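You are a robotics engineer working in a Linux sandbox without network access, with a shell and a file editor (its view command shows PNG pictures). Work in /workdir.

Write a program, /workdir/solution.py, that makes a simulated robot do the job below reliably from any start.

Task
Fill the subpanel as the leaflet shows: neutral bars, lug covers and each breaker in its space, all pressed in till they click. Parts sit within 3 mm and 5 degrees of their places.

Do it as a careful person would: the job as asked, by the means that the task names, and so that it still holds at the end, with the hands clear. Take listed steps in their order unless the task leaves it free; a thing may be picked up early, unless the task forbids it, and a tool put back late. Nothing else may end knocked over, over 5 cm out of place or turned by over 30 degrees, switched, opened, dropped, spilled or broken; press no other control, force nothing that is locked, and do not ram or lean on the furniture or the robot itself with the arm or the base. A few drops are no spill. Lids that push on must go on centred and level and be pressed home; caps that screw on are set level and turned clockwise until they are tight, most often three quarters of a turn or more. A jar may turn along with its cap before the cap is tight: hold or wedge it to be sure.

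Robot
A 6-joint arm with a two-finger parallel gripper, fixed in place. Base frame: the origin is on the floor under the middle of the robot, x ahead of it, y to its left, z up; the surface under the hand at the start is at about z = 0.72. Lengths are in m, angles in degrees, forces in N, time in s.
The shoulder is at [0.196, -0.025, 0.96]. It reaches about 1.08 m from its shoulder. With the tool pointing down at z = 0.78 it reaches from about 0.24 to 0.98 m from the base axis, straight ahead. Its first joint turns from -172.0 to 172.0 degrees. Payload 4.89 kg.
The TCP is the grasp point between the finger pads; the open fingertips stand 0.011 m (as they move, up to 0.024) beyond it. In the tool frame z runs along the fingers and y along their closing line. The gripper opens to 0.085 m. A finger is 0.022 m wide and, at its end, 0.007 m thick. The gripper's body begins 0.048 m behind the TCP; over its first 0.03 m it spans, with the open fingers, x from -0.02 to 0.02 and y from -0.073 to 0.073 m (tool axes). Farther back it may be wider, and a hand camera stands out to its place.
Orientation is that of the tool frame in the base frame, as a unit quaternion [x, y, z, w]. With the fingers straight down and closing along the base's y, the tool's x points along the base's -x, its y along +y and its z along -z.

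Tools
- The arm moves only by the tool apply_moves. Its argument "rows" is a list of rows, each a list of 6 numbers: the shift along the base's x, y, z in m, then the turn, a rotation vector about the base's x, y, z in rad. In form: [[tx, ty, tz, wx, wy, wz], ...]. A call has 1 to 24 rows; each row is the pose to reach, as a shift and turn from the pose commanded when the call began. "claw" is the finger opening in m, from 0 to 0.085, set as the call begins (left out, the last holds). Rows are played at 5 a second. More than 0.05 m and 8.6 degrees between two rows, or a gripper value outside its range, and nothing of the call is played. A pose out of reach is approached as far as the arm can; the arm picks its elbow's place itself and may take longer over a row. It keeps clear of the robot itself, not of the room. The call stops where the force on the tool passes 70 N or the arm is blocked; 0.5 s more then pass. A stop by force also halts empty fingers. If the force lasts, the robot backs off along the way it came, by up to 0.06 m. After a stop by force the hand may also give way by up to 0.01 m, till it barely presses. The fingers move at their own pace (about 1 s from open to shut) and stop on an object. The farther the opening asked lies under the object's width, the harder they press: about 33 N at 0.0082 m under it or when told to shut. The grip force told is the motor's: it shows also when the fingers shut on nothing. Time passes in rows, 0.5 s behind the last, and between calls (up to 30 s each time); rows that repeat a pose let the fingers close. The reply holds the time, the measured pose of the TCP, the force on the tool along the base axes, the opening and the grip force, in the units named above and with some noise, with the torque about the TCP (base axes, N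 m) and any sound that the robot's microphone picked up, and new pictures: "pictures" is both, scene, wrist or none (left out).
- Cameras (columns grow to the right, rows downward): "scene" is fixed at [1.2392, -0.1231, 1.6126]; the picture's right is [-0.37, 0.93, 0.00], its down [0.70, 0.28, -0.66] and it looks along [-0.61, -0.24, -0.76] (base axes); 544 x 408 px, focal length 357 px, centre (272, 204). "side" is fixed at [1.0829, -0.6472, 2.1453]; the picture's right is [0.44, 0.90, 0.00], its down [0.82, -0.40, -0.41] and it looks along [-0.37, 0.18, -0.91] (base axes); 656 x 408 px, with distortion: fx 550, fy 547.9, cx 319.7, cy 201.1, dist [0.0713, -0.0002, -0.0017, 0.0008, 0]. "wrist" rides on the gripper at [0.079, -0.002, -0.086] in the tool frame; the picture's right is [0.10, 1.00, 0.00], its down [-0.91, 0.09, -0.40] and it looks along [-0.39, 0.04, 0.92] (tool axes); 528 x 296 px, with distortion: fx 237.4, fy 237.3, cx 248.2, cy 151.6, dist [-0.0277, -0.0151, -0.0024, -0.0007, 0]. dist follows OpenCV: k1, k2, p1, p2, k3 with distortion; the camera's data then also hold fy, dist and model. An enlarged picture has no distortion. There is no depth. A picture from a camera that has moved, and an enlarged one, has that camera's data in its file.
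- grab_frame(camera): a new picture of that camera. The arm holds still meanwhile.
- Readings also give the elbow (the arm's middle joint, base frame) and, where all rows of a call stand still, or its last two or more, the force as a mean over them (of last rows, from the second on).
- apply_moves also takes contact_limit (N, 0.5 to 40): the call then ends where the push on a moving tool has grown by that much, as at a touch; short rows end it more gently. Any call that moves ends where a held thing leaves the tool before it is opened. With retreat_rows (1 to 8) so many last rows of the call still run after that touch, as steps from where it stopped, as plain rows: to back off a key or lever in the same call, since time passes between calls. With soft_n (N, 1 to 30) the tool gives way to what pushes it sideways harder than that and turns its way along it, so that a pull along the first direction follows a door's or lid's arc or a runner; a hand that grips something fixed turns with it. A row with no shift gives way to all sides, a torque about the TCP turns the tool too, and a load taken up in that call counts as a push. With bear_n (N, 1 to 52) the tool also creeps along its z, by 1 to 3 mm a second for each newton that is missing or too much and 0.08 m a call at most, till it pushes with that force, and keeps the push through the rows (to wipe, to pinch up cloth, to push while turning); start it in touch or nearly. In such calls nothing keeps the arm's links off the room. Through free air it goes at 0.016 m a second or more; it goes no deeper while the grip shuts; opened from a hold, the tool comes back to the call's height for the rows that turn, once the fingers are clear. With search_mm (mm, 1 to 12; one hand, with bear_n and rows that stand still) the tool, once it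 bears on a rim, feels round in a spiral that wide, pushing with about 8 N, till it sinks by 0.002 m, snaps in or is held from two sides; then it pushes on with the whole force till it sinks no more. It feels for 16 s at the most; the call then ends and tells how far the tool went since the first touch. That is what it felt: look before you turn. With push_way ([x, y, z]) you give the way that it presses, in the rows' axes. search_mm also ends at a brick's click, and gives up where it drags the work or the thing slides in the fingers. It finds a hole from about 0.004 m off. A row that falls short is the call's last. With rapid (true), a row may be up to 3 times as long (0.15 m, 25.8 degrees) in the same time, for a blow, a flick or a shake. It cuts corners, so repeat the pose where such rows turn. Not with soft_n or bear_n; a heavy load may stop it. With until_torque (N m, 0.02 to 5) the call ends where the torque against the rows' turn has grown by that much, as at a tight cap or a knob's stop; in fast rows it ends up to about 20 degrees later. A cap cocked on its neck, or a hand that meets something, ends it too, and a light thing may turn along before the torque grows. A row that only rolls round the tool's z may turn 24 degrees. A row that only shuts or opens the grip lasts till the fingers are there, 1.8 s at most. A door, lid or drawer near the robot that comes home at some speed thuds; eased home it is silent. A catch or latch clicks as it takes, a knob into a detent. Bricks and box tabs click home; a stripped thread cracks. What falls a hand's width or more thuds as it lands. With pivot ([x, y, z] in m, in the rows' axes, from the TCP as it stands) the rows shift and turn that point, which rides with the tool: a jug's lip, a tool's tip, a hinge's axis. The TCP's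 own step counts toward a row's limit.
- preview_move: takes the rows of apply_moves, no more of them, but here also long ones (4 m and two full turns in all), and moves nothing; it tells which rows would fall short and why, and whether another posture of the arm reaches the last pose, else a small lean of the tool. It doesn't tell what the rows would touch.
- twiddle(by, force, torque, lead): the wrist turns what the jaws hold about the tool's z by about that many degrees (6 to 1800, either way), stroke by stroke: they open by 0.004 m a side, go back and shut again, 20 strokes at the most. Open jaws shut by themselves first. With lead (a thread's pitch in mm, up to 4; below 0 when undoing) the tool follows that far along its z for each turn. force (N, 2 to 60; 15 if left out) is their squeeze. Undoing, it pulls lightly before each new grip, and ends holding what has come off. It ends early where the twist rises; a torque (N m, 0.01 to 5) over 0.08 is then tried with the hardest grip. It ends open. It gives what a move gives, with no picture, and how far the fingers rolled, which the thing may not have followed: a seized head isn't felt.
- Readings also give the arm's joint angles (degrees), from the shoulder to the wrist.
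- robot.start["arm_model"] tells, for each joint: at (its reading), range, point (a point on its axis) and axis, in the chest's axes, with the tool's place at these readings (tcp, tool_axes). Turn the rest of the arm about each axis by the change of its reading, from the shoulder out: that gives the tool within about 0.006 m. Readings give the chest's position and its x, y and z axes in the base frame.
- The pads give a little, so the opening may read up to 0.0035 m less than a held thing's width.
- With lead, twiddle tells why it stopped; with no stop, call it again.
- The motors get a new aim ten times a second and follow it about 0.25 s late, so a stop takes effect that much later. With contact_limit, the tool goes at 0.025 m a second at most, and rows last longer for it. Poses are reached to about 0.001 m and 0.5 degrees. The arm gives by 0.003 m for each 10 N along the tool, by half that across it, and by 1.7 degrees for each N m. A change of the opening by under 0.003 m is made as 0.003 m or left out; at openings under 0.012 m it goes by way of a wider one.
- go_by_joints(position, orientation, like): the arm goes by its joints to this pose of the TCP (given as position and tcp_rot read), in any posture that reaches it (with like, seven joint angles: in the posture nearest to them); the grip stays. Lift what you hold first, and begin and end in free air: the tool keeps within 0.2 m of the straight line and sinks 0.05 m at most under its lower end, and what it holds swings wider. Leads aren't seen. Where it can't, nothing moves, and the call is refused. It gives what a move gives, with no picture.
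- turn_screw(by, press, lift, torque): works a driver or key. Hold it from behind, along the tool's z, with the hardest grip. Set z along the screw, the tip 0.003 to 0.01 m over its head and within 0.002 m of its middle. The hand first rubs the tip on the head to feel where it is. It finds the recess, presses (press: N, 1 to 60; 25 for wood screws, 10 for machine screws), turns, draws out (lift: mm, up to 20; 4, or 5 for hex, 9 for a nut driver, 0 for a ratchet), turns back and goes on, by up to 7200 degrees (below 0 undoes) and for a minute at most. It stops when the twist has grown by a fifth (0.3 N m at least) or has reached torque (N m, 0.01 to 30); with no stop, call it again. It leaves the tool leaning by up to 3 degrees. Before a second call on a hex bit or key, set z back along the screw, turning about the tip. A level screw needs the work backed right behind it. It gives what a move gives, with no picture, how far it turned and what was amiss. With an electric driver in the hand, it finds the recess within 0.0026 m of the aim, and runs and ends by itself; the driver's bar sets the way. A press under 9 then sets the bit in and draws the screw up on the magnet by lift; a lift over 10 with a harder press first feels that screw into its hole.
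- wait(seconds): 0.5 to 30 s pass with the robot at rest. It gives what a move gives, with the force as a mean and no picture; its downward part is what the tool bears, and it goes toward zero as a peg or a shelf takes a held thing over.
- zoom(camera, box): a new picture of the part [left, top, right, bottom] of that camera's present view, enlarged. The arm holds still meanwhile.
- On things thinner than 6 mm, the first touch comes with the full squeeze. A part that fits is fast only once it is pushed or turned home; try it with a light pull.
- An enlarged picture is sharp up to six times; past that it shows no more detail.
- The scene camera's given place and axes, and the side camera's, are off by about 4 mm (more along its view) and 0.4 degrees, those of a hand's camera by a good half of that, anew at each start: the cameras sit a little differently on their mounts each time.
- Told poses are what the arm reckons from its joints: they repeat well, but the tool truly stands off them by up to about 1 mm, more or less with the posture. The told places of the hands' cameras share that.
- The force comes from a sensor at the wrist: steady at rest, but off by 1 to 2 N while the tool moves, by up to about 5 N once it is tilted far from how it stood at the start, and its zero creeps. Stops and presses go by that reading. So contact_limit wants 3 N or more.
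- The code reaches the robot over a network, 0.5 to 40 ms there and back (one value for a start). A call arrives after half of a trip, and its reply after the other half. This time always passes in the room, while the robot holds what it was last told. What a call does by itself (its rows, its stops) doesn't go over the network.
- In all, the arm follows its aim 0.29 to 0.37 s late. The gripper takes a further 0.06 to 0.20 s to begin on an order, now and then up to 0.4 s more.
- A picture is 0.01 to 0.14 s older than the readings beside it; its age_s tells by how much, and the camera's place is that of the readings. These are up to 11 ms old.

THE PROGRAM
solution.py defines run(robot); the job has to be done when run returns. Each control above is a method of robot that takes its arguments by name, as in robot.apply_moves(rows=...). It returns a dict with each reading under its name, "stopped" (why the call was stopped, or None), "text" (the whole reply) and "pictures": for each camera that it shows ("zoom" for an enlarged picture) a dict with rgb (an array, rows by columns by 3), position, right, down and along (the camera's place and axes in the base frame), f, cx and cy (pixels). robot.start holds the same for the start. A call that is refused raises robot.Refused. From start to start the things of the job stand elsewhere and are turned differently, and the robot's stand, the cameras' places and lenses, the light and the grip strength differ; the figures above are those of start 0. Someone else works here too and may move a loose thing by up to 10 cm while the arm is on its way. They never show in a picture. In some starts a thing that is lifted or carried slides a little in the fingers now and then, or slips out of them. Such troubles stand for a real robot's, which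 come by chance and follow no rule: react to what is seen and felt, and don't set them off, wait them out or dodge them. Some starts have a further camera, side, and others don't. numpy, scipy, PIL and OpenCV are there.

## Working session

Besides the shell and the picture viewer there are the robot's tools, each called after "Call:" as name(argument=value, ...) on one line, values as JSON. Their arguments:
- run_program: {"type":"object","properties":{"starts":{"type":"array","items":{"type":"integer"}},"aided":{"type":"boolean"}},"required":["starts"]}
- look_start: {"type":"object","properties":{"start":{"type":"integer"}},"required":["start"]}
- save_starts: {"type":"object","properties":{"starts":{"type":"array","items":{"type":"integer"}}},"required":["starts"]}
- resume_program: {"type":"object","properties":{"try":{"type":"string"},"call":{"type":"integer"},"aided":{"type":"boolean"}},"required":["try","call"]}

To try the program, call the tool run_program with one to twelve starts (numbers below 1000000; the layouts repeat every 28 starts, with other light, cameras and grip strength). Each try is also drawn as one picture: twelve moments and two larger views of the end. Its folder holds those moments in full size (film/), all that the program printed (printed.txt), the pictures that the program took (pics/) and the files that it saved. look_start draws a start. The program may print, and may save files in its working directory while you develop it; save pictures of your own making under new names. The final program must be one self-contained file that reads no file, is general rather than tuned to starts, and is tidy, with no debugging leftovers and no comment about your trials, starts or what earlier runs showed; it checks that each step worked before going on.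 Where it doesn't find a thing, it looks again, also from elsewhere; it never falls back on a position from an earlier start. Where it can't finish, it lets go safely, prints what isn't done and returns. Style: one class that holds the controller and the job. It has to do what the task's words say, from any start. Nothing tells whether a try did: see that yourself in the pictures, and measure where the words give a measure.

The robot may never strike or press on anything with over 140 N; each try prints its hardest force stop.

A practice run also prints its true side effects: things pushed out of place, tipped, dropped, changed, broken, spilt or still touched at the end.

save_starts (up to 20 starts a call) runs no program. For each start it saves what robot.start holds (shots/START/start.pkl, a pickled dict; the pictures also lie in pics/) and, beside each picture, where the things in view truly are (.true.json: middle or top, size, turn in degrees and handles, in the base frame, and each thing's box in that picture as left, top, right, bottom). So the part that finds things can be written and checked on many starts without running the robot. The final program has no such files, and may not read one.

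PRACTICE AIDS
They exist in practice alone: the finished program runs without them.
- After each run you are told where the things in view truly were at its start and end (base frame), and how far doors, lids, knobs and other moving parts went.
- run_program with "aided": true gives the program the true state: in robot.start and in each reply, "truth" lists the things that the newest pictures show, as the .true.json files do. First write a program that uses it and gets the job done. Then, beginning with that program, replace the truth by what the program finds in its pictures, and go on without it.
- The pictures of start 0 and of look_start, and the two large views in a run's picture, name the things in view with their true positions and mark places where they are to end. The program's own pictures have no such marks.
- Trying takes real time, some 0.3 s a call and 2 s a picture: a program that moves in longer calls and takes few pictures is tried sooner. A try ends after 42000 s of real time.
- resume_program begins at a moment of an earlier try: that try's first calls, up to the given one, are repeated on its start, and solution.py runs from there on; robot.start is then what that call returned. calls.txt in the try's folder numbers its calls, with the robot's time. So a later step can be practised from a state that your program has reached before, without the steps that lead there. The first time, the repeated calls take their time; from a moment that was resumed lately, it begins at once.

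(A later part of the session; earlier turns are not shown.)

```bash
cd /workdir && cat dev/4_parts.py
```

```text
# ---------------------------------------------------------------- colours and parts
# A tint is (red less green, blue less green, brightness) in logarithms, against the panel's grey floor.

TINTS = {"black": ((0.03, -0.01, -0.35), (0.035, 0.035, 0.35)),
         "white": ((0.01, -0.03, 0.68), (0.04, 0.04, 0.28)),
         "yellow": ((0.12, -0.8, 0.3), (0.1, 0.25, 0.4)),
         "orange": ((0.58, -0.45, 0.1), (0.15, 0.18, 0.35)),
         "red": ((0.8, 0.07, -0.05), (0.24, 0.15, 0.35)),
         "blue": ((-0.22, 0.37, 0.0), (0.14, 0.12, 0.35)),
         "green": ((-0.48, -0.47, -0.1), (0.2, 0.2, 0.4))}
SHADED_TINT = ((0.15, -0.14, -0.5), (0.06, 0.07, 0.4))
GROUND_SPREAD = (0.035, 0.05, 0.35)
LEVEL = np.eye(6)[:, [0, 1, 2, 5]]  # the motions that keep a thing level
FLAT = np.eye(6)[:, [0, 1, 5]]  # and those that also keep it at its height


def tints_of(log):
    return log @ np.float32([[1, 0, 1 / 3], [-1, -1, 1 / 3], [0, 1, 1 / 3]])


def median_tint(views, points, others):
    sights = [(view, points[in_sight(view, points, others)]) for view in views]
    return np.median(np.vstack([tints_of(sample(view.log, project(view, seen)))
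                                for view, seen in sights if len(seen)]), 0)


def make_palette(grey, **grounds):
    """The tints of the paints and the grounds in this light, each with its spread."""
    palette = {name: (grey + tint, spread) for name, (tint, spread) in dict(TINTS, shade=SHADED_TINT).items()}
    return palette | {name: (tint, GROUND_SPREAD) for name, tint in grounds.items()}


def paint_shares(log, palette):
    """For each paint, how likely it is that the pixels show it."""
    tints, odds = tints_of(log), {}
    for name, (tint, spread) in palette.items():
        distance = np.square((tints - np.float32(tint)) / np.float32(spread)) @ np.ones(3, np.float32)
        odds[name] = (1 + distance / 8) ** -5.5 / np.float32(np.prod(spread))
    total = sum(odds.values())
    shares = {name: odd / total for name, odd in odds.items()}
    return dict(shares, steel=shares["white"] + 0.55 * shares["black"], brass=1 - shares["white"] - shares["black"],
                red=shares["red"] + 0.5 * shares["orange"], orange=shares["orange"] + 0.5 * shares["red"])


def paint_agreement(shape, pose, views, palette, others):
    """For each paint of a part that is in sight, how well the pictures show it in its place."""
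    telling = (shape.normals @ pose[2, :3] > 0.6) | np.isin(shape.paints, list(TINTS)[2:])
    paints, pixels = [np.zeros(0, str)], [np.zeros((0, 3), np.float32)]
    for view in views:
        chosen = seen_skin(view, shape, pose, others)
        chosen = chosen[telling[chosen]]
        if len(chosen):
            paints.append(shape.paints[chosen])
            pixels.append(sample(view.log, project(view, apply(pose, shape.skin[chosen]))))
    paints, shares = np.concatenate(paints), paint_shares(np.vstack(pixels), palette)
    return {paint: shares[paint][paints == paint].mean() for paint in np.unique(paints)}


def sighting(shape, pose, views, palette, others):
    """Rates the guess that a part lies at a pose: merit ranks guesses, sure and plain grade them."""
    support, count = edge_support(shape, pose, views, others)
    agreement = paint_agreement(shape, pose, views, palette, others)
    main = min((share for paint, share in agreement.items() if paint in shape.main_paints), default=0)
    merit = (support - 0.3) * count * shape.step * (0.3 + main + np.mean([main, *agreement.values()]))
    return Record(shape=shape, pose=pose, merit=merit, support=support, paint=main, count=count, looked_twice=False,
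                  sure=count > 25 and support > 0.42 and main > 0.25 and support + 0.3 * main > 0.66,
                  plain=support > 0.55 and support + 0.3 * main > 0.8)


def apart(shape, a, b):
    """How far a part's corners move at the most between two poses."""
    return length(apply(a - b, corners(shape.bounds))).max()


def views_of(views, point):
    return [view for view in views
            if in_picture(view, project(view, point), -0.02 * pixels_per_metre(view, point))]


def levelled(shape, pose):
    """The nearest pose with a face of the part level."""
    axis = abs(pose[2, :3]).argmax()
    up = pose[:3, axis] * np.sign(pose[2, axis])
    top = apply(pose, shape.centre) + up * (shape.bounds[axis, 1] - shape.centre[axis])
    return nudged(pose, np.r_[0, 0, 0, spin_of(swing(up, Z))], top)


def twins(shape, pose):
    """The poses in which a part fills about the same room."""
    turns = {"bar": turn(X, [0, 90, 180, 270]),
             "cover": np.vstack([turn(X, [0, 90, 180, 270]), turn(Y, [90, 270])])}.get(shape.kind, turn(Z, [0, 180]))
    return pose @ shift(shape.centre) @ frame(turns) @ shift(-shape.centre)


def draw_in(shape, pose, views, others, blurs, freedom=np.eye(6)):
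    """Moves a rough pose to where the part's edges show best."""
    sizes = np.r_[1.0, 1.0, 1.5, np.array([2, 2, 1]) / length(shape.bounds[:, 1] - shape.centre)]
    for blur in np.array(blurs) * MM:
        spread = freedom @ freedom.T * blur * sizes
        pose = climb(edge_merit(shape, pose, views, blur, others), pose, apply(pose, shape.centre),
                     spread @ spread.T + 1e-12 * np.eye(6), 5)
    return refine(shape, pose, views, (2, 1.5), others, freedom)


def refit(shape, pose, views, palette, others, freedom):
    """The best sighting at a pose, or up to a finger's breadth from it by the first three motions allowed.

    The lengths of freedom's columns tell how far the part is likely to have moved.
    """
    ways = unit(freedom.T[:3]) * np.repeat([0.009, 0.2], 3)
    steps = np.array(list(itertools.product(np.linspace(-1, 1, 11), repeat=3)))
    poses = nudged(pose, steps @ ways, apply(pose, shape.centre))
    merits, starts = edge_merit(shape, pose, views, MM, others)(poses) - 0.02 * length(steps), [pose]
    for _ in range(3):
        starts.append(poses[merits.argmax()])
        merits[length(steps - steps[merits.argmax()]) < 0.5] = -1
    fits = (refine(shape, start, views, (2, 1.5, 1, 0.7, 0.7), others, freedom, pose) for start in starts)
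    found = [sighting(shape, fit, views, palette, others) for fit in fits]
    return max(found, key=lambda each: each.support * min(each.count / max(found[0].count, 1), 1) ** 0.5
               - 8 * apart(shape, each.pose, pose))


def settle(shapes, pose, views, palette, others):
    """The best sighting near a pose, among shapes of one size and the ways round that they may lie."""
    shape, found = shapes[0], []
    for twin in twins(shape, pose):
        free = sighting(shape, refine(shape, twin, views, (3, 2, 1.5, 1, 1), others), views, palette, others)
        level = levelled(shape, free.pose)
        if angle_between(level, free.pose) < 28:
            level = refine(shape, level, views, (3, 2, 1.5, 1), others, LEVEL)
            level = sighting(shape, level, views, palette, others)
            level.merit *= 1.5 if shape.kind == "bar" else 1.15
            found.append(level)
        found.append(free)
    best = max(found, key=lambda each: each.merit)
    return max((sighting(shape, best.pose, views, palette, others) for shape in shapes), key=lambda each: each.merit)


def unexplained_edges(view, known, bodies, density):
    """The smoothed edge field as complex numbers, without the edges of the things that are known."""
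    mask = view.fresh.copy()
    for thing in known:
        strike_edges(mask, view, thing, bodies)
    sigma = 2 * MM * density
    field = cv2.GaussianBlur(edge_field(view.log) * mask[..., None], (0, 0), sigma) * np.float32(1.4 * sigma)
    field = field.view(np.complex64)[..., 0]
    return field / np.maximum(abs(field), 1)


def sweep(views, palette, base, axes, known, bodies):
    """The mean edges, as complex numbers in the base's axes, and paints that the views show in a grid."""
    points = np.stack([plane_grid(base, axes[0], axes[1], z) for z in axes[2]])
    coarse, names = points[2::4, 2::4, 2::4], [*TINTS, "steel"]
    owners = np.ix_(*(np.minimum(np.arange(fine) // 4, few - 1) for fine, few in zip(points.shape[:3], coarse.shape)))
    points = points.reshape(-1, 3)
    edges, paints = np.zeros(len(points), np.complex64), np.zeros((len(points), len(names)), np.float32)
    counts = np.zeros(len(points), np.float32)
    for view in views:
        raised = coarse.reshape(-1, 3) + 8 * MM * Z
        seen = np.flatnonzero(in_sight(view, raised, bodies, -25).reshape(coarse.shape[:3])[owners])
        pixels = project(view, points[seen])
        within = in_picture(view, pixels)
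        if within.any():
            seen, (columns, rows) = seen[within], np.rint(pixels[within]).astype(int).T
            middle = points[seen[::50]].mean(0)
            along = unit(project(view, middle + MM * base[:3, 0]) - project(view, middle)) @ [1, 1j]
            field = unexplained_edges(view, known, bodies, pixels_per_metre(view, middle))
            shares = paint_shares(view.log[::2, ::2], palette)
            edges[seen] += np.conj(field[rows, columns]) * np.complex64(along ** 2)
            paints[seen] += np.dstack([shares[name] for name in names])[rows // 2, columns // 2]
            counts[seen] += 1
    counts = np.maximum(counts, 1.5)
    return edges / counts, dict(zip(names, np.ascontiguousarray(paints.T) / counts))


def height_map(bodies, base, xs, ys):
    """How high the bodies reach over each point of a grid."""
    heights = np.full((len(ys), len(xs)), -1, np.float32)
    hulls = [apply(inverse(base) @ pose, corners(box)) for pose, boxes in bodies for box in boxes]
    for hull in sorted(hulls, key=lambda points: points[:, 2].max()):
        cells = np.rint((hull[:, :2] - [xs[0], ys[0]]) / (xs[1] - xs[0])).astype(np.int32)
        cv2.fillConvexPoly(heights, cv2.convexHull(cells), float(hull[:, 2].max()))
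    return heights


def guesses(shapes, views, palette, base, region, known, bodies, barred):
    """Rough poses at which parts of these shapes may rest in a region, the likeliest first."""
    cell = np.array([3, 3, 5]) * MM
    axes = [np.arange(low - 0.06, high + 0.06, step) for (low, high), step in zip(region, cell)]
    axes.append(np.arange(-0.04, 0.165, cell[2]))
    edges, paints = sweep(views, palette, base, axes, known, bodies[1:])
    heights, window = height_map(bodies, base, *axes[:2]), np.ones((17, 17))
    lowest, highest = np.maximum(cv2.erode(heights, window), -0.016), cv2.dilate(heights, window)
    highest[:20] = highest[-20:] = highest[:, :20] = highest[:, -20:] = -1
    highest[height_map(barred, base, *axes[:2]) > 0] = -1
    highest = np.minimum(highest, 0.012 if barred else 0.07)
    strides, zs, found = np.array([1, len(axes[0]), heights.size]), axes[2][:, None, None], []
    for shape, rest in itertools.product(shapes, (np.eye(3), turn(X, 90), turn(Y, 90), turn(X, 180))):
        above = shape.centre + 10 * rest[2]
        half = abs(rest[2]) @ (shape.bounds[:, 1] - shape.centre)
        top = shape.centre + half * rest[2]
        lines = np.flatnonzero((abs(shape.ways @ rest[2]) < 0.1) & ~hidden(shape.edges, above, shape.boxes)
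                               & ((shape.edges - shape.centre) @ rest[2] > 0.2 * half))
        spots = np.flatnonzero((shape.normals @ rest[2] > 0.9) & np.isin(shape.paints, shape.main_paints))
        lines, spots = lines[::1 + len(lines) // 70], spots[::1 + len(spots) // 30]
        hues = {paint: shape.skin[spots][shape.paints[spots] == paint] - top for paint in set(shape.paints[spots])}
        resting = (zs - 2 * half > lowest - 4 * MM) & (zs - 2 * half < highest + 4 * MM) & (zs - half > heights - 5 * MM)
        cells = np.flatnonzero(resting)
        cells = cells[sum(paints[paint][cells] for paint in shape.main_paints) > 0.25]
        uneven = (highest - lowest).ravel()[cells % heights.size] > 8 * MM
        best, turns = np.zeros(len(cells)), np.zeros((len(cells), 3, 3))
        for yaw, lean in itertools.product(range(0, 360, 9), (0, -14, 14)):
            rotation, some = turn(Z, yaw) @ turn(Y, lean) @ rest, np.flatnonzero(uneven | (lean == 0))

            def cells_at(points):
                return cells[some, None] + np.rint(points @ rotation.T / cell).astype(int) @ strides

            share = sum(paints[paint][cells_at(points)].sum(1) for paint, points in hues.items()) / len(spots)
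            some, share = some[share > 0.35], share[share > 0.35]
            ways = np.complex64(-(shape.ways[lines] @ rotation.T @ [1, -1j, 0]) ** 2)
            merit = share * (edges[cells_at(shape.edges[lines] - top)] @ ways).real / len(lines)
            better = merit > best[some]
            best[some[better]], turns[some[better]] = merit[better], rotation
        places = np.column_stack([axis[i] for axis, i in zip(axes, np.unravel_index(cells, resting.shape)[::-1])])
        for _ in range(8):
            if best.max(initial=0) > 0.1:
                index = best.argmax()
                pose = base @ frame(turns[index], places[index]) @ shift(-top)
                found.append(Record(shape=shape, pose=pose, merit=best[index]))
                best[length((places - places[index])[:, :2]) < 0.025] = 0
    return sorted(found, key=lambda guess: -guess.merit)


def alike(shape, shapes):
    """The shape and the others of its size."""
    return [shape] + [other for other in shapes if other is not shape and np.allclose(other.bounds, shape.bounds)]


def overlap(thing, bodies):
    """The share of a thing's core that lies inside the bodies."""
    core = apply(thing.pose, thing.shape.skin - 2.5 * MM * thing.shape.normals)
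    within = np.zeros(len(core), bool)
    for pose, boxes in bodies:
        within |= inside(apply(inverse(pose), core), boxes)
    return within.mean()


def rests(thing, bodies):
    """Whether the bodies touch a thing so that it would stay where it is."""
    points, centre = apply(thing.pose, thing.shape.edges), apply(thing.pose, thing.shape.centre)
    touching, doubt = np.zeros(len(points), bool), (9 if thing.plain else 5) * MM
    for pose, boxes in bodies:
        touching |= inside(apply(inverse(pose), points), boxes + [-doubt, doubt])
    if not touching.any() or points[touching, 2].min() > centre[2]:
        return False
    hull = cv2.convexHull(np.float32((points[touching] - centre)[:, :2] / MM))
    return cv2.pointPolygonTest(hull, (0, 0), True) > -12


def find_parts(rough, shapes, views, palette, bodies):
    """The parts that the pictures bear out among rough guesses."""
    def taken(things):
        return [(thing.pose, thing.shape.bounds[None] if thing.shape.kind == "cover" else thing.shape.boxes)
                for thing in things]

    plain, doubtful = [], []
    for guess in rough:
        others, shape = bodies + taken(plain), guess.shape
        near = views_of(views, apply(guess.pose, shape.centre))
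        if not near or overlap(guess, taken(plain)) > 0.2:
            continue
        level = angle_between(guess.pose, levelled(shape, guess.pose)) < 1
        for freedom in (LEVEL, np.eye(6)) if level else (np.eye(6),):
            first = sighting(shape, draw_in(shape, guess.pose, near, others, (3, 1.5), freedom), near, palette, others)
            if first.support > 0.3 and overlap(first, others) < 0.45:
                found = settle(alike(shape, shapes), first.pose, near, palette, others)
                if found.sure and overlap(found, others) < 0.1:
                    (plain if found.plain else doubtful).append(found)
                    if found.plain:
                        break
    parts = []
    for found in sorted(plain + doubtful, key=lambda each: -each.merit):
        if overlap(found, taken(parts)) < 0.1:
            parts.append(found)
    return [part for part in parts if rests(part, bodies + taken(other for other in parts if other is not part))]


def read_spaces(sheet):
    """The colours of the spaces in the leaflet's drawing from above, given a square-on picture of it."""
    bright = sheet.mean(2)
    level = (np.percentile(bright, 15) + np.percentile(bright, 80)) / 2
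    dark = cv2.morphologyEx(np.uint8(bright < level), cv2.MORPH_OPEN, np.ones((7, 7)))
    outlines = cv2.findContours(dark, cv2.RETR_EXTERNAL, cv2.CHAIN_APPROX_SIMPLE)[0]
    for outline in sorted(outlines, key=cv2.contourArea, reverse=True)[:3]:
        left, top, wide, high = cv2.boundingRect(outline)
        if abs(wide / high - 210.4 / 128.2) > 0.12 or cv2.contourArea(outline) < 0.9 * wide * high:
            continue

        def tint_at(xs, ys):
            spots = plane_grid(np.eye(4), xs, ys)[..., :2] * wide / 420.8 + [left + wide / 2, top + high / 2]
            return np.median(tints_of(sample(sheet, spots)).reshape(-1, 3), 0)

        tints = np.array([tint_at((space - 6.5) * PITCH + np.arange(-6, 7, 2), np.r_[-16:-11, 4:16] * 1.0)
                          for space in range(SPACES)]) - tint_at(np.arange(-30.0, 25, 5), np.arange(65.0, 110, 5))
        names = [name for name in POLES if name != "white"]
        hues, known = tints[:, :2] @ [1, 1j], np.array([complex(*TINTS[name][0][:2]) for name in names])
        matches = max(((hues[:, None] * np.exp(1j * (cast - np.angle(known)))).real
                       for cast in np.radians(np.arange(-25, 26))), key=lambda match: match.max(1).sum())
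        return [names[match.argmax()] if abs(hue) > 0.2 else "white" if tint[2] > 0.1 else None
                for match, hue, tint in zip(matches, hues, tints)]
    return [None]


def seats_for(colours):
    """The kinds and places of all parts in the order of the work, or None if the colours make no sense."""
    seats, space = [("bar", place) for place in HOLDERS] + [("cover", place) for place in LUGS], 0
    while space < SPACES:
        kind = colours[space]
        if kind is None or colours[space:space + POLES[kind]] != [kind] * POLES[kind]:
            return None
        seats.append((kind, ((space + (POLES[kind] - SPACES) / 2) * PITCH, 0, PAN_TOP)))
        space += POLES[kind]
    return seats
```

```bash
cd /workdir && cat dev/5_arm.py dev/6_grips.py
```

```text
# ---------------------------------------------------------------- arm, hand and room

DOWN = np.diag([-1.0, 1.0, -1.0])
OPEN = 85 * MM
TABLE = np.array([[-600, 600], [-208, 368]]) * MM
BOARD = board_design()
POST = np.array([-0.18, -0.1])  # on the robot's stand, from the first joint's axis
LEAFLET = frame(turn(X, 60), [0, 175.5 * MM, 65 * MM])  # roughly, in the panel's frame
SHEET = make_shape("leaflet", 1)
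LEAFLET_STAND = np.array([[[-216, 216], [166, 350], [-15, 66]], [[-213, 213], [260, 340], [60, 200]]]) * MM


def make_arm(start):
    """The lengths of the arm's links, from the model that the robot tells."""
    model = start["arm_model"]
    point, axis = np.array(model["point"]), np.array(model["axis"])

    def span(a, b):
        return length(np.cross(point[b] - point[a], axis[a]))

    return Record(origin=start["chest position"] + point[0], upper=span(1, 3), fore=span(3, 4),
                  aside=(point[5] - point[0]) @ axis[1], wrist=abs((point[6] - point[5]) @ axis[5]),
                  hand=(model["tcp"] - point[5]) @ axis[6])


def posture(arm, poses):
    """For tool poses: the joint angles, the play left to the arm as a length, and balls round the links."""
    hub = poses[:, :3, 3] - arm.hand * poses[:, :3, 2] - arm.origin
    radius = np.maximum(length(hub[:, :2]), 2 * arm.aside)
    pan = np.arctan2(hub[:, 1], hub[:, 0]) - np.arcsin(arm.aside / radius)
    plane = turn(Z, np.degrees(pan))
    out, left = plane[:, :, 0], plane[:, :, 1]
    local = np.swapaxes(plane, 1, 2) @ poses[:, :3, :3] @ DOWN
    pitch, lean = np.arctan2(local[:, 0, 2], local[:, 2, 2]), np.arcsin(np.clip(local[:, 1, 2], -1, 1))
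    roll = np.arctan2(-local[:, 1, 0], local[:, 1, 1])
    neck = np.cos(pitch)[:, None] * out - np.sin(pitch)[:, None] * Z
    wrist = hub - arm.wrist * neck - arm.aside * left
    bend = np.arccos(np.clip((length(wrist) ** 2 - arm.upper ** 2 - arm.fore ** 2) / (2 * arm.upper * arm.fore), -1, 1))
    lift = (np.arctan2(np.sum(wrist * out, 1), wrist[:, 2])
            - np.arctan2(arm.fore * np.sin(bend), arm.upper + arm.fore * np.cos(bend)))
    elbow = arm.upper * (np.sin(lift)[:, None] * out + np.cos(lift)[:, None] * Z)
    angles = np.degrees(np.column_stack([pan, lift, bend, lift + bend - pitch, lean + np.pi / 2, roll]))
    play = 5 * MM * np.minimum(angles - [-120, -30, 12, 19, 27, -172], [160, 85, 146, 179, 144, 172] - angles).min(1)
    forearm = unit(wrist - elbow)
    balls = [(share * elbow + 0.138 * left, 0.047) for share in np.linspace(0.45, 0.9, 10)]
    balls += [(share * elbow + aside * left, 0.08) for share, aside in ((0.923, 0.161), (0.973, 0.125), (1.02, 0.089))]
    balls += [(elbow + ahead * forearm + aside * left, 0.058) for ahead, aside in ((0, 0.032), (0.027, 0), (0.055, -0.033))]
    balls += [(elbow + share * (wrist - elbow), 0.046 if share < 0.85 else 0.055) for share in np.arange(0.2, 1.01, 0.1)]
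    balls += [(wrist + aside * left, 0.048) for aside in (-0.02, 0.045, 0.09, arm.aside)]
    balls += [(hub - back * neck, 0.048) for back in (0.05, 0.12)]
    balls += [(hub + ahead * poses[:, :3, 2], 0.046) for ahead in (-0.02, 0.02, 0.06)]
    centres, radii = np.stack([ball for ball, _ in balls], 1), np.array([radius for _, radius in balls])
    play = np.minimum(play, (length(centres[..., :2] - POST) - radii).min(1) - 0.094)
    return angles, play, centres + arm.origin, radii


def fingertip(opening):
    """How far the fingertips stand beyond the TCP at an opening."""
    return (np.sqrt(57.15 ** 2 - (opening / MM / 2 - 5.5) ** 2) - 32.95) * MM


def hand_boxes(camera, opening, closing=None):
    """Boxes round the hand in the tool frame, the two pads first, as it goes from one opening to another."""
    closing = opening if closing is None else closing
    inner, face = closing / MM / 2, opening / MM / 2
    tip, drawn = fingertip(closing) / MM, fingertip(opening) / MM
    fingers = [((-11, 11), (inner, face + 7.3), (drawn - 37.5, tip)),
               ((-8, 8), (inner + 4, face + 14), (drawn - 20, tip - 8)),
               ((-9, 9), (inner + 4, face + 20), (drawn - 36, tip - 19)),
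               ((-19.5, 19.5), (inner - 2, face + 31), (-48, tip - 37))]
    boxes = [(x, sorted(side * np.array(y)), z) for x, y, z in fingers for side in (-1, 1)]
    x, y, z = camera / MM
    boxes += [((-14, 14), (-58, 58), (-50, -34)), ((-20, 20), (-73, 73), (-100, -48)),
              ((-32, 32), (-32, 32), (-160, -72)), ((-54, 42), (-20, 20), (-160, -80)),
              ((-20, 20), (-47, 47), (-160, -90)), ((30, x), (-12, 12), (z - 32, z - 4)),
              ((x - 16, x + 26), (y - 17, y + 17), (z - 32, z + 6))]
    return np.array(boxes) * MM


def make_solids(bodies):
    """The boxes of bodies, given as pairs of a pose and boxes, in one table for the collision tests."""
    return Record(centres=np.vstack([apply(pose, boxes.mean(2)) for pose, boxes in bodies]),
                  halves=np.vstack([np.diff(boxes)[..., 0] / 2 for _, boxes in bodies]),
                  axes=np.vstack([np.tile(pose[:3, :3], (len(boxes), 1, 1)) for pose, boxes in bodies]))


def offsets_in(solids, points):
    """Where points lie in each solid's own axes, from its middle."""
    axes = np.hstack(solids.axes)
    origin = np.einsum("ki,kij->kj", solids.centres, solids.axes)
    return (points @ axes).reshape(points.shape[:-1] + origin.shape) - origin


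def nearby(solids, points, reach):
    """Those solids that come within reach of the points' bounding box."""
    extent = np.einsum("kij,kj->ki", abs(solids.axes), solids.halves) + reach
    points = points.reshape(-1, 3)
    keep = ((solids.centres + extent > points.min(0)) & (solids.centres - extent < points.max(0))).all(1)
    keep[0] = True
    return Record(centres=solids.centres[keep], halves=solids.halves[keep], axes=solids.axes[keep])


def ball_gaps(centres, radii, solids):
    """For each set of balls, its least gap to the solids."""
    if len(centres) > 200:
        return np.concatenate([ball_gaps(centres[i:i + 200], radii, solids) for i in range(0, len(centres), 200)])
    if not len(centres):
        return np.zeros(0)
    solids = nearby(solids, centres, radii.max() + 0.04)
    beyond = np.maximum(abs(offsets_in(solids, centres)) - solids.halves, 0)
    return (length(beyond).min(2) - radii).min(1)


def box_gaps(poses, boxes, solids, enough=0.03):
    """For each pose, the least gap between the boxes that it carries and the solids."""
    if len(poses) > 200:
        return np.concatenate([box_gaps(poses[i:i + 200], boxes, solids, enough) for i in range(0, len(poses), 200)])
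    gaps = np.full(len(poses), float(enough))
    if not len(poses):
        return gaps
    halves, centres = np.diff(boxes)[..., 0] / 2, apply(poses, boxes.mean(2))
    solids = nearby(solids, centres, length(halves).max() + enough)
    offsets = offsets_in(solids, centres)
    close = length(np.maximum(abs(offsets) - solids.halves, 0)) - length(halves)[:, None] < enough
    n, m, k = np.nonzero(close)
    own = np.swapaxes(poses[n, :3, :3], 1, 2) @ solids.axes[k]
    axes = np.concatenate([np.broadcast_to(np.eye(3), own.shape), own] + [np.cross(own, e) for e in np.eye(3)], 1)
    sizes = length(axes)
    clear = (abs(axes @ offsets[n, m, k, :, None]) - abs(axes) @ solids.halves[k, :, None]
             - abs(axes @ np.swapaxes(own, 1, 2)) @ halves[m, :, None])[..., 0]
    np.minimum.at(gaps, n, np.where(sizes > 0.01, clear / np.maximum(sizes, 0.01), -1).max(1))
    return gaps


def load_gaps(poses, load, solids):
    return np.min([box_gaps(poses @ pose, boxes, solids) for pose, boxes in load], 0)


def between(a, b, stride):
    """Poses on the straight way from a, which is left out, to b."""
    step = motion(a, b)
    count = 1 + int(max(length(step[:3]) / stride, angle_between(a, b) / 4))
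    return nudged(a, np.outer(np.arange(1, count + 1) / count, step), a[:3, 3])


def glide(arm, a, b):
    """Poses on the straight way from a, which is left out, to b, with the wrist's joints turning evenly."""
    pan, lift, bend, nod, lean, roll = posture(arm, np.stack([a, b]))[0].T
    ends = np.column_stack([pan, lift + bend - nod, 90 - lean, -roll])
    count = 1 + int(max(length(motion(a, b)[:3]) / 0.02, abs(ends[1] - ends[0]).sum() / 4))
    about_z, about_y, about_x, rolled = map(turn, (Z, Y, X, Z), np.linspace(*ends, count + 1)[1:].T)
    return frame(about_z @ about_y @ about_x @ rolled @ DOWN, np.linspace(a[:3, 3], b[:3, 3], count + 1)[1:])


# ---------------------------------------------------------------- grips

UPS = np.vstack([np.eye(3), -np.eye(3)])  # the axes of a part that may point up as it rests
CRUISE = 78 * MM  # over the board: higher than the loose parts


def turns_needed(kind):
    """For each way up, how often a part has to be set down before it can go into its seat."""
    return np.array([1, 2, 0, 1, 2, 2] if kind == "bar" else [1, 1, 0, 1, 1, 2])


def way_up(pose):
    return (UPS @ pose[2, :3]).argmax()


def turns_left(part):
    return turns_needed(part.shape.kind)[way_up(part.pose)]


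def lean_cost(downwardness, most=92):
    """What it costs to lean the tool, given the cosine of its lean."""
    lean = np.degrees(np.arccos(np.clip(downwardness, -1, 1)))
    return np.where(lean < most, (lean / 18) ** 2, np.inf)


def all_corners(boxes):
    return np.vstack([corners(box) for box in boxes])


def handles(shape):
    """The pairs of opposite faces that the pads can take, each as a box and the axis across it."""
    if shape.kind in POLES:
        body, head = shape.boxes[:2]
        return [(head, 1), (body, 1), (np.array([head[0], head[1], (0, head[2, 1])]), 0)]
    return [(shape.bounds, axis) for axis in ((1, 2) if shape.kind == "bar" else (0, 1))]


def midplane(box, axis, step, most):
    """A grid through the middle of a box and across an axis, with at most so many points a side."""
    return np.array(list(itertools.product(*(spaced(low, high, 1 if side == axis else max(step, (high - low) / most))
                                             for side, (low, high) in enumerate(box)))))


def make_grips(shape, camera):
    """A table of the ways to hold a part.

    holds are tool poses in the part's frame; those of a family differ in place alone. floors are
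    the hand's heights over the table for each way up. The costs are those of resting the part on
    the table with each way up, and of pressing it into its seat.
    """
    rows, families = [], itertools.count()
    for box, axis in handles(shape):
        across, width = np.eye(3)[axis], box[axis, 1] - box[axis, 0]
        tip, hand = fingertip(width), hand_boxes(camera, width + 4 * MM, width + 3 * MM)
        hand[:2, 2, 1] = tip
        spots, face = midplane(box + [-4 * MM, 4 * MM], axis, 1.5 * MM, 11), midplane(box, axis, 0.5 * MM, 40)
        upright = np.column_stack([np.cross(across, [-Z, -Z, X][axis]), across, [-Z, -Z, X][axis]])
        for angle, roll in itertools.product(range(0, 360, 15), (0, 180)):
            rotation, family = turn(across, angle) @ upright @ turn(Z, roll), next(families)
            holds = frame(rotation, spots + (6 * MM - tip) * rotation[:, 2])
            local = apply(inverse(holds), face)
            under = (abs(local[..., 0]) < 11 * MM) & (abs(local[..., 2] - tip + 18 * MM) < 18 * MM)
            count = np.maximum(under.sum(1), 1)
            area = count / len(face) * np.prod(np.diff(box)) / width / MM ** 2
            lever = length(under @ face / count[:, None] - shape.centre) / MM
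            cost = 1200 / area + 0.15 * lever
            floor = (apply(holds, all_corners(hand)) @ UPS.T).min(1) - (corners(shape.bounds) @ UPS.T).min(0)
            resting = cost[:, None] + lean_cost(-UPS @ rotation[:, 2]) + 2 * np.maximum(4 - floor / MM, 0)
            resting[(floor < 2 * MM) | (UPS @ across != 0) | (UPS @ Z < 0)] = np.inf
            seating = cost + 0.2 * lever + 2 * lean_cost(-rotation[2, 2], 32) + np.maximum(8 - floor[:, 2] / MM, 0)
            seating[(floor[:, 2] < 6.5 * MM) | (shape.kind in POLES)] = np.inf
            good = (area > 55) & (box_gaps(holds, hand, make_solids([(np.eye(4), shape.boxes)]), 2 * MM) > 1.4 * MM)
            if shape.kind == "bar":  # it cannot be measured in the hand if it points at the camera
                good &= abs(unit(apply(holds, camera) - shape.centre)[:, 0]) < 0.88
            rows += [(holds[i], width, family, floor[i], resting[i], seating[i]) for i in np.flatnonzero(good)]
    if shape.kind in POLES:
        # The tips stand just over the shoulders, on which they press, and aside from the last neighbour.
        width, shoulder = np.ptp(shape.boxes[1, 1]), shape.boxes[1, 2, 0]
        for roll, aside in itertools.product((180, 0), (1.5, 4, 0.5)):
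            hold = frame(turn(Z, roll) @ DOWN, [aside * MM, 0, shoulder + 1.5 * MM + fingertip(width)])
            rows.append((hold, width, next(families), shoulder * UPS @ Z, np.full(6, np.inf),
                         abs(aside - 1.5) + (180 - roll) / 30))
    columns = "holds", "widths", "families", "floors", "resting", "seating"
    return Record(**dict(zip(columns, map(np.array, zip(*rows)))))


def fingertip_holds():
    """Poses of the shut hand with its tips at the origin, leaning all ways, and what their lean costs."""
    leans = np.array([(0, 0)] + list(itertools.product((15, 30, 45), range(0, 360, 30))))
    turns = spin(np.radians(leans[:, :1]) * (turn(Z, leans[:, 1]) @ X))[:, None] @ turn(Z, np.arange(0, 360, 45)) @ DOWN
    holds = frame(turns.reshape(-1, 3, 3)) @ shift(-fingertip(0) * Z)
    overhang = abs(holds[:, 2, :2]) @ [11 * MM, 7 * MM]
    return shift(np.outer(overhang, Z)) @ holds, lean_cost(-holds[:, 2, 2])


def seat_poses(seat):
    """The ways round in which a part fits its seat."""
    return seat.pose @ frame(turn(Z, np.arange(0, 360, {"bar": 180, "cover": 90}.get(seat.shape.kind, 360))))


def resting_poses(shape, up, spot):
    """Poses of a part that rests on a spot with that way up, turned all ways."""
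    middle = spot + Z * (abs(UPS[up]) @ (shape.bounds[:, 1] - shape.centre))
    return frame(turn(Z, np.arange(0, 360, 15)) @ swing(UPS[up], Z), middle) @ shift(-shape.centre)
```

```bash
cd /workdir && cat dev/7_job.py
```

```text
# ---------------------------------------------------------------- the job

ROOMY = 20 * MM  # a gap that leaves no doubt
ARM_DOUBT = 4 * MM  # by which the arm may be thicker than its model
MOST_TRIES = 45  # steps for one seat


class Job:
    """The controller and the job. A step that does not work raises RuntimeError and is tried anew."""

    def __init__(self, robot):
        self.robot, self.reading = robot, robot.start
        self.arm, self.aim, self.least_gap = make_arm(robot.start), self.tool, MM
        self.cameras = {name: make_view(picture) for name, picture in robot.start["pictures"].items()}
        self.mounts = {name: np.eye(4) for name in self.cameras}
        self.bracket = inverse(self.tool) @ self.cameras["wrist"].pose
        self.panel, self.scale, self.shapes, self.grips = None, 0.97, {}, {}
        self.leaflet, self.grey, self.palette = None, None, None
        self.seats, self.parts, self.held, self.caught = [], [], None, False
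        self.astray = None  # a place in the panel's frame where things are not as they were seen
        self.misses = []  # the tool's poses at which it failed to get hold of a part

    # ---- state

    @property
    def tool(self):
        return frame(Rotation.from_quat(self.reading["tcp_rot"]).as_matrix(), self.reading["position"])

    @property
    def force(self):
        return np.array(self.reading.get("mean force") or self.reading["force"])

    def shape(self, kind):
        if (kind, self.scale) not in self.shapes:
            self.shapes[kind, self.scale] = make_shape(kind, self.scale)
        return self.shapes[kind, self.scale]

    def hand(self, opening=None, closing=None):
        opening = min(self.reading["width"], OPEN) if opening is None else opening
        return hand_boxes(self.bracket[:3, 3], opening, closing)

    def furniture(self):
        floor = -BOARD_THICKNESS * self.scale * MM
        ground = np.vstack([[[*TABLE, (floor - 0.05, floor)]], BOARD * self.scale * MM])
        sheet, doubt = (self.panel @ LEAFLET, 15 * MM) if self.leaflet is None else (self.leaflet, 0)
        return [(self.panel, ground), (sheet @ inverse(LEAFLET), LEAFLET_STAND), (sheet, SHEET.boxes[:1] + [-doubt, doubt])]

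    def things(self):
        """The parts that lie loose and those that are in their seats."""
        return [part for part in self.parts if part is not self.held] + [seat for seat in self.seats if seat.filled]

    def bodies(self, but=None):
        return (self.furniture() + [(self.panel, self.shape("panel").boxes)]
                + [(thing.pose, thing.shape.boxes) for thing in self.things() if thing is not but])

    def no_go(self, but=None):
        """What the arm keeps clear of on its ways: the bodies, and the layer in which a part may have been moved."""
        return make_solids(self.bodies(but) + [(self.panel, np.array([[*TABLE, (0, CRUISE - 0.02)]]))])

    # ---- moving

    def command(self, rows, **options):
        """Plays rows; raises if they ended early for any other reason than a touch that was asked for."""
        rows = np.asarray(rows, float)
        self.reading = self.robot.apply_moves(rows=rows.tolist(), **options)
        text, stopped = self.reading["text"], self.reading["stopped"] or ""
        self.listen(text)
        touched, short = "as much as was asked" in stopped, "out of reach" in text
        if touched:
            way = unit(rows[-1, :3])
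            self.aim = shift(way * (way @ motion(self.aim, self.tool)[:3])) @ self.aim
        elif stopped or short or "bear_n" in options:
            self.aim = self.tool
        else:
            self.aim = nudged(self.aim, rows[-1], self.aim[:3, 3])
        if "leant on something" in text:
            raise RuntimeError("the arm touched something")
        if short or (stopped and not touched):
            raise RuntimeError(stopped or "a pose was out of reach")
        return touched

    def listen(self, text):
        """Notes the sounds of the catches; a pop near a filled seat may mean that its part has come loose."""
        for sound in re.findall(r"snap|click|pop", " ".join(re.findall(r"heard.*", text))):
            self.caught = sound != "pop"
            for seat in self.seats:
                seat.clicked &= self.caught or length(motion(self.tool, seat.pose)[:2]) > 0.04

    def follow(self, poses, **options):
        """Goes through poses, which lie a row apart at the most; tells whether a touch ended the way."""
        for first in range(0, len(poses), 21):
            rows = motion(self.aim, poses[first:first + 21])
            if self.command(np.vstack([rows, rows[-1]]), **options):
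                return True
            self.aim = nudged(self.aim, 0.3 * motion(self.aim, self.tool), self.aim[:3, 3])
        return False

    def slide(self, goal, stride=0.015, **options):
        return self.follow(between(self.aim, goal, stride), **options)

    def set_claw(self, opening):
        self.command(np.zeros((3, 6)), claw=float(np.clip(opening, 0, OPEN)))

    def arm_room(self, poses, solids):
        """For each tool pose, the arm's play and its gap to the solids; below zero where it cannot go."""
        _, play, balls, radii = posture(self.arm, poses)
        gaps, near = play.copy(), play > -0.05
        gaps[near] = ball_gaps(balls[near], radii, solids) - ARM_DOUBT
        return np.column_stack([play, gaps])

    def arm_costs(self, poses, solids):
        """For each tool pose, how awkward the arm's posture is."""
        room, angles = self.arm_room(poses, solids), posture(self.arm, poses)[0]
        strain = np.square((angles[:, 2:] - [80, 105, 88, 0]) / [65, 75, 55, 200]).sum(1)
        cramp = 15 * np.maximum(1 - room.min(1) / ROOMY, 0) ** 2
        return np.where((room > [MM, self.least_gap]).all(1), strain + cramp, np.inf)

    def load(self):
        """The hand and what it holds, as bodies in the tool frame."""
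        return [(np.eye(4), self.hand())] + ([(self.held.grip, self.held.shape.boxes)] if self.held else [])

    def detours(self, start, goal, solids):
        """Lists of poses by way of which the hand may get from one pose to another, the lowest first."""
        ends = np.stack([start, goal])
        places, rolls = apply(inverse(self.panel), ends[:, :3, 3]), posture(self.arm, ends)[0][:, 5]
        yield []
        for pull, rise, bow in itertools.product((0, 0.07, 0.15), (0, 0.02, 0.04, 0.07, 0.1, 0.14, 0.2),
                                                 (None, 0.0, 0.06, -0.06)):
            height = ends[:, 2, 3].max() + rise
            keys = [shift((height - pose[2, 3]) * Z) @ pose for pose in ends]
            if bow is not None:
                ahead = apply(self.panel, [[x, bow, height - self.panel[2, 3]] for x in places[:, 0]])
                pans = posture(self.arm, frame(DOWN, ahead))[0][:, 0]
                keys[1:1] = frame(turn(Z, pans - np.clip(rolls, -150, 150)) @ DOWN, ahead)
            pulls = pull + np.arange(0, 0.13, 0.01)
            choices = [shift(np.outer(pulls, unit((self.arm.origin - key[:3, 3]) * [1, 1, 0]))) @ key for key in keys]
            yield [poses[self.arm_room(poses, solids).clip(max=[0, ROOMY]).sum(1).argmax()] for poses in choices]

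    def route(self, start, goal, load, solids):
        """A way from one pose to another that keeps clear of everything, the more so far from its ends, or None."""
        ends = np.stack([start, goal])
        (play, arm_gaps), tight = self.arm_room(ends, solids).T, None
        gaps = np.stack([arm_gaps.clip(min=[-1, 0]), load_gaps(ends, load, solids)])
        for keys in self.detours(start, goal, solids):
            path = np.concatenate([glide(self.arm, a, b) for a, b in zip([start] + keys, keys + [goal])])
            from_ends = length(path[:, None, :3, 3] - ends[:, :3, 3]) + MM * angle_between(path[:, None], ends)
            wanted = (gaps[:, None] + 0.15 * np.maximum(from_ends - 0.05, 0) - 3 * MM).min(2)
            room = self.arm_room(path, solids)
            if room[:, 0].min() > min(play[0], 0) - 10 * MM and (room[:, 1] > wanted[0].clip(max=0)).all():
                found = np.stack([room[:, 1], load_gaps(path, load, solids)])
                if (found >= wanted.clip(max=0.85 * ROOMY)).all():
                    return path
                if tight is None and (found >= wanted.clip(max=0.4 * ROOMY)).all():
                    tight = path
        return tight

    def travel(self, goal):
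        path = self.route(self.tool, goal, self.load(), self.no_go())
        if path is None:
            raise RuntimeError("there is no clear way")
        self.follow(np.concatenate([path[:-2][:1], path[:-2][1::2], path[-2:]]))

    # ---- looking

    def zoom(self, camera, box):
        picture = self.robot.zoom(camera=camera, box=[int(round(edge)) for edge in box])["pictures"]["zoom"]
        view = make_view(picture, camera)
        view.pose = view.pose @ self.mounts[camera]
        view.blinds = [(self.tool, self.hand()[:-2] + [-MM, MM])]
        if camera != "wrist":
            _, _, balls, radii = posture(self.arm, self.tool[None])
            view.blinds.append((np.eye(4), balls[0, :, :, None] + radii[:, None, None] * [-1, 1]))
        return view

    def pictures(self, camera, points, grain=None):
        """Enlarged pictures that cover the points: one, or as many as give pixels of about that size."""
        whole = self.cameras[camera]
        if camera == "wrist":
            whole.pose = self.tool @ self.bracket
        pixels = np.clip(project(whole, points), 0, whole.extent)
        low, high = pixels.min(0), pixels.max(0)
        counts = np.ones(2, int)
        if grain is not None:
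            tile = whole.extent * grain * pixels_per_metre(whole, points.mean(0))
            counts = np.maximum(np.ceil((high - low) / tile - 0.2).astype(int), 1)
        size = whole.extent * np.clip(((high - low) / whole.extent / (0.95 * counts + 0.05)).max(), 1 / 6, 1)
        starts = [np.linspace(a, b - s, n) if n > 1 else [(a + b - s) / 2] for a, b, s, n in zip(low, high, size, counts)]
        starts = np.clip(list(itertools.product(*starts)), 0, whole.extent - size)
        return [self.zoom(camera, np.r_[start, start + size]) for start in starts]

    def face(self, target, way, distance, headings=()):
        """Brings the hand's camera to look at a point from about that way and distance.

        headings are directions, to one of which the camera's side of the hand should turn.
        """
        side = unit(np.cross(way, X + 0.1 * Y))
        aside = np.array([(0, 0)] + list(itertools.product((7, 14, 22, 32), range(0, 360, 45))))
        ways = spin(np.radians(aside[:, :1]) * (turn(way, aside[:, 1]) @ side)) @ way
        sight = unit(self.bracket[:3, 2] + 0.7 * Z)
        rolls = turn(sight, np.arange(0, 360, 15.0))
        turns = np.stack([swing(DOWN @ sight, -each) @ DOWN @ rolls for each in ways])
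        ranges = np.array([1, 0.85, 0.7, 1.2, 1.5])[:, None, None]
        eyes = target + distance * ranges[..., None] * ways[:, None]
        poses = frame(turns, eyes - turns @ self.bracket[:3, 3])
        costs = (aside[:, :1] + 40 * abs(np.log(ranges)) + 20 * (1 + poses[..., 2, 2])).ravel()
        poses = poses.reshape(-1, 4, 4)
        angles, play, _, _ = posture(self.arm, poses)
        costs += 0.04 * abs(angles[:, 5] - posture(self.arm, self.tool[None])[0][0, 5])
        if len(headings):
            costs += 25 * (1 - (poses[:, :3, 0] @ np.transpose(headings)).max(1))
        poses, solids = poses[play > 0][np.argsort(costs[play > 0])], self.no_go()
        for first in range(0, len(poses), 100):
            some = poses[first:first + 100]
            clear = (self.arm_room(some, solids).min(1) > ROOMY) & (load_gaps(some, self.load(), solids) > 0.028)
            for pose in some[clear][:3]:
                if self.route(self.tool, pose, self.load(), solids) is not None:
                    return self.travel(pose)
        raise RuntimeError("there is no place to look from")

    def look_over(self, middle, half, slope, distance, grain=None):
        """Pictures of a box in the panel's frame, seen from above with that slope."""
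        way = self.panel[:3, :3] @ unit(np.r_[slope, 1.0])
        short = self.panel[:3, int(half[1] < half[0])]
        self.face(apply(self.panel, middle), way, distance, () if half[0] == half[1] else (short, -short))
        return self.pictures("wrist", apply(self.panel, middle + corners(np.outer(half, [-1, 1]))), grain)

    # ---- finding the panel

    def sight_panel(self):
        """Finds the panel roughly with the fixed cameras, or else with all and the hand raised; tells if it did."""
        shape, names = self.shape("panel"), [name for name in self.cameras if name != "wrist"]
        for _ in range(3):
            found = []
            for name in names:
                view = self.zoom(name, np.r_[0, 0, self.cameras[name].extent])
                eye, ahead = view.pose[:3, 3], view.pose[:3, 2]
                _, pose = find_panel(view, shape, eye + ahead * (BOARD_HEIGHT - eye[2]) / ahead[2], 0.4)
                view, = self.pictures(name, apply(pose, 1.25 * corners(shape.bounds)))
                found.append(find_panel(view, shape, pose[:3, 3], 0.08))
            merit, self.panel = max(found, key=lambda match: match[0])
            if merit > 0.08:
                return True
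            names = list(self.cameras)
            with contextlib.suppress(RuntimeError):
                self.slide(shift(0.08 * Z) @ self.tool)
        return False

    def measure_panel(self):
        """Fits the panel's pose and size, and the hand camera's error, to views from all sides."""
        views, sights = [], []
        for x, slope, distance, heading in ((0, (0, 0.1), 0.36, Y), (-0.1, (0.35, 0), 0.23, X),
                                            (0.1, (-0.2, 0), 0.3, X), (0, (0, -0.25), 0.28, -Y),
                                            (0.1, (-0.35, 0), 0.23, -X), (-0.1, (0.2, 0), 0.3, -X)):
            shape, axes = self.shape("panel"), self.panel[:3, :3]
            self.face(apply(self.panel, x * X), axes @ unit(np.r_[slope, 1.0]), distance, [axes @ heading])
            if not views:
                view, = self.pictures("wrist", apply(self.panel, 1.15 * corners(shape.bounds)))
                (_, self.panel), self.scale = max(
                    ((find_panel(view, make_shape("panel", scale), self.panel[:3, 3], 0.08), scale)
                     for scale in (0.88, 0.92, 0.96, 1.0, 1.04)), key=lambda match: match[0][0])
            shape, pose = self.shape("panel"), self.panel
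            stop = self.pictures("wrist", apply(pose, corners(shape.bounds)), 0.8 * MM)
            for blur in (8 * MM, 4 * MM, 2 * MM):
                pose = climb(edge_merit(shape, pose, stop, blur, most=400), pose, pose[:3, 3],
                             blur * np.array([1.2, 1.2, 2, 0, 0, 3]), 6)
            sights.append((stop[0].pose[:3, 3], refine(shape, pose, stop, (3, 2, 2, 1, 1))))
            views += stop
        rays = np.vstack([np.column_stack([np.eye(3), eye - pose[:3, 3]]) for eye, pose in sights])
        *place, growth = np.linalg.lstsq(rays, np.hstack([eye for eye, _ in sights]), rcond=None)[0]
        along = unit(sum(pose[:3, 0] for _, pose in sights) * [1, 1, 0])
        pose, scale, mount = adjust(frame(swing(X, along), place), self.scale * growth, views,
                                    np.repeat((5, 4, 3, 2, 1), 4), self.mounts["wrist"])
        if edge_support(make_shape("panel", scale), pose, views)[0] < 0.4:
            raise RuntimeError("the panel does not fit its pictures")
        self.panel, self.scale = pose, scale
        self.panel, self.scale, self.mounts["wrist"] = adjust(pose, scale, views, (2, 2, 1.5, 1, 1, 1), mount,
                                                              self.feel_panel())
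        shape = self.shape("panel")
        floor = shape.skin[(shape.paints == "steel") & (shape.skin[:, 2] < 5 * MM) & (shape.normals[:, 2] > 0)]
        self.grey = median_tint(views, apply(self.panel, floor), self.bodies())

    def feel_panel(self):
        """The height of the panel, from a light touch on the floor of its row of spaces."""
        depth = PAN_TOP * self.scale * MM + fingertip(0)
        touch = self.panel @ frame(turn(Z, -90) @ DOWN, [0, -12 * MM, depth])
        self.set_claw(0)
        self.travel(shift(0.09 * Z) @ touch)
        self.slide(shift(10 * MM * Z) @ touch, contact_limit=5)
        if not self.slide(shift(-10 * MM * Z) @ touch, MM, contact_limit=3.5):
            raise RuntimeError("the panel is not where it was seen")
        height = self.tool[2, 3] - depth
        self.slide(shift(0.1 * Z) @ touch)
        self.set_claw(OPEN)
        return height
```

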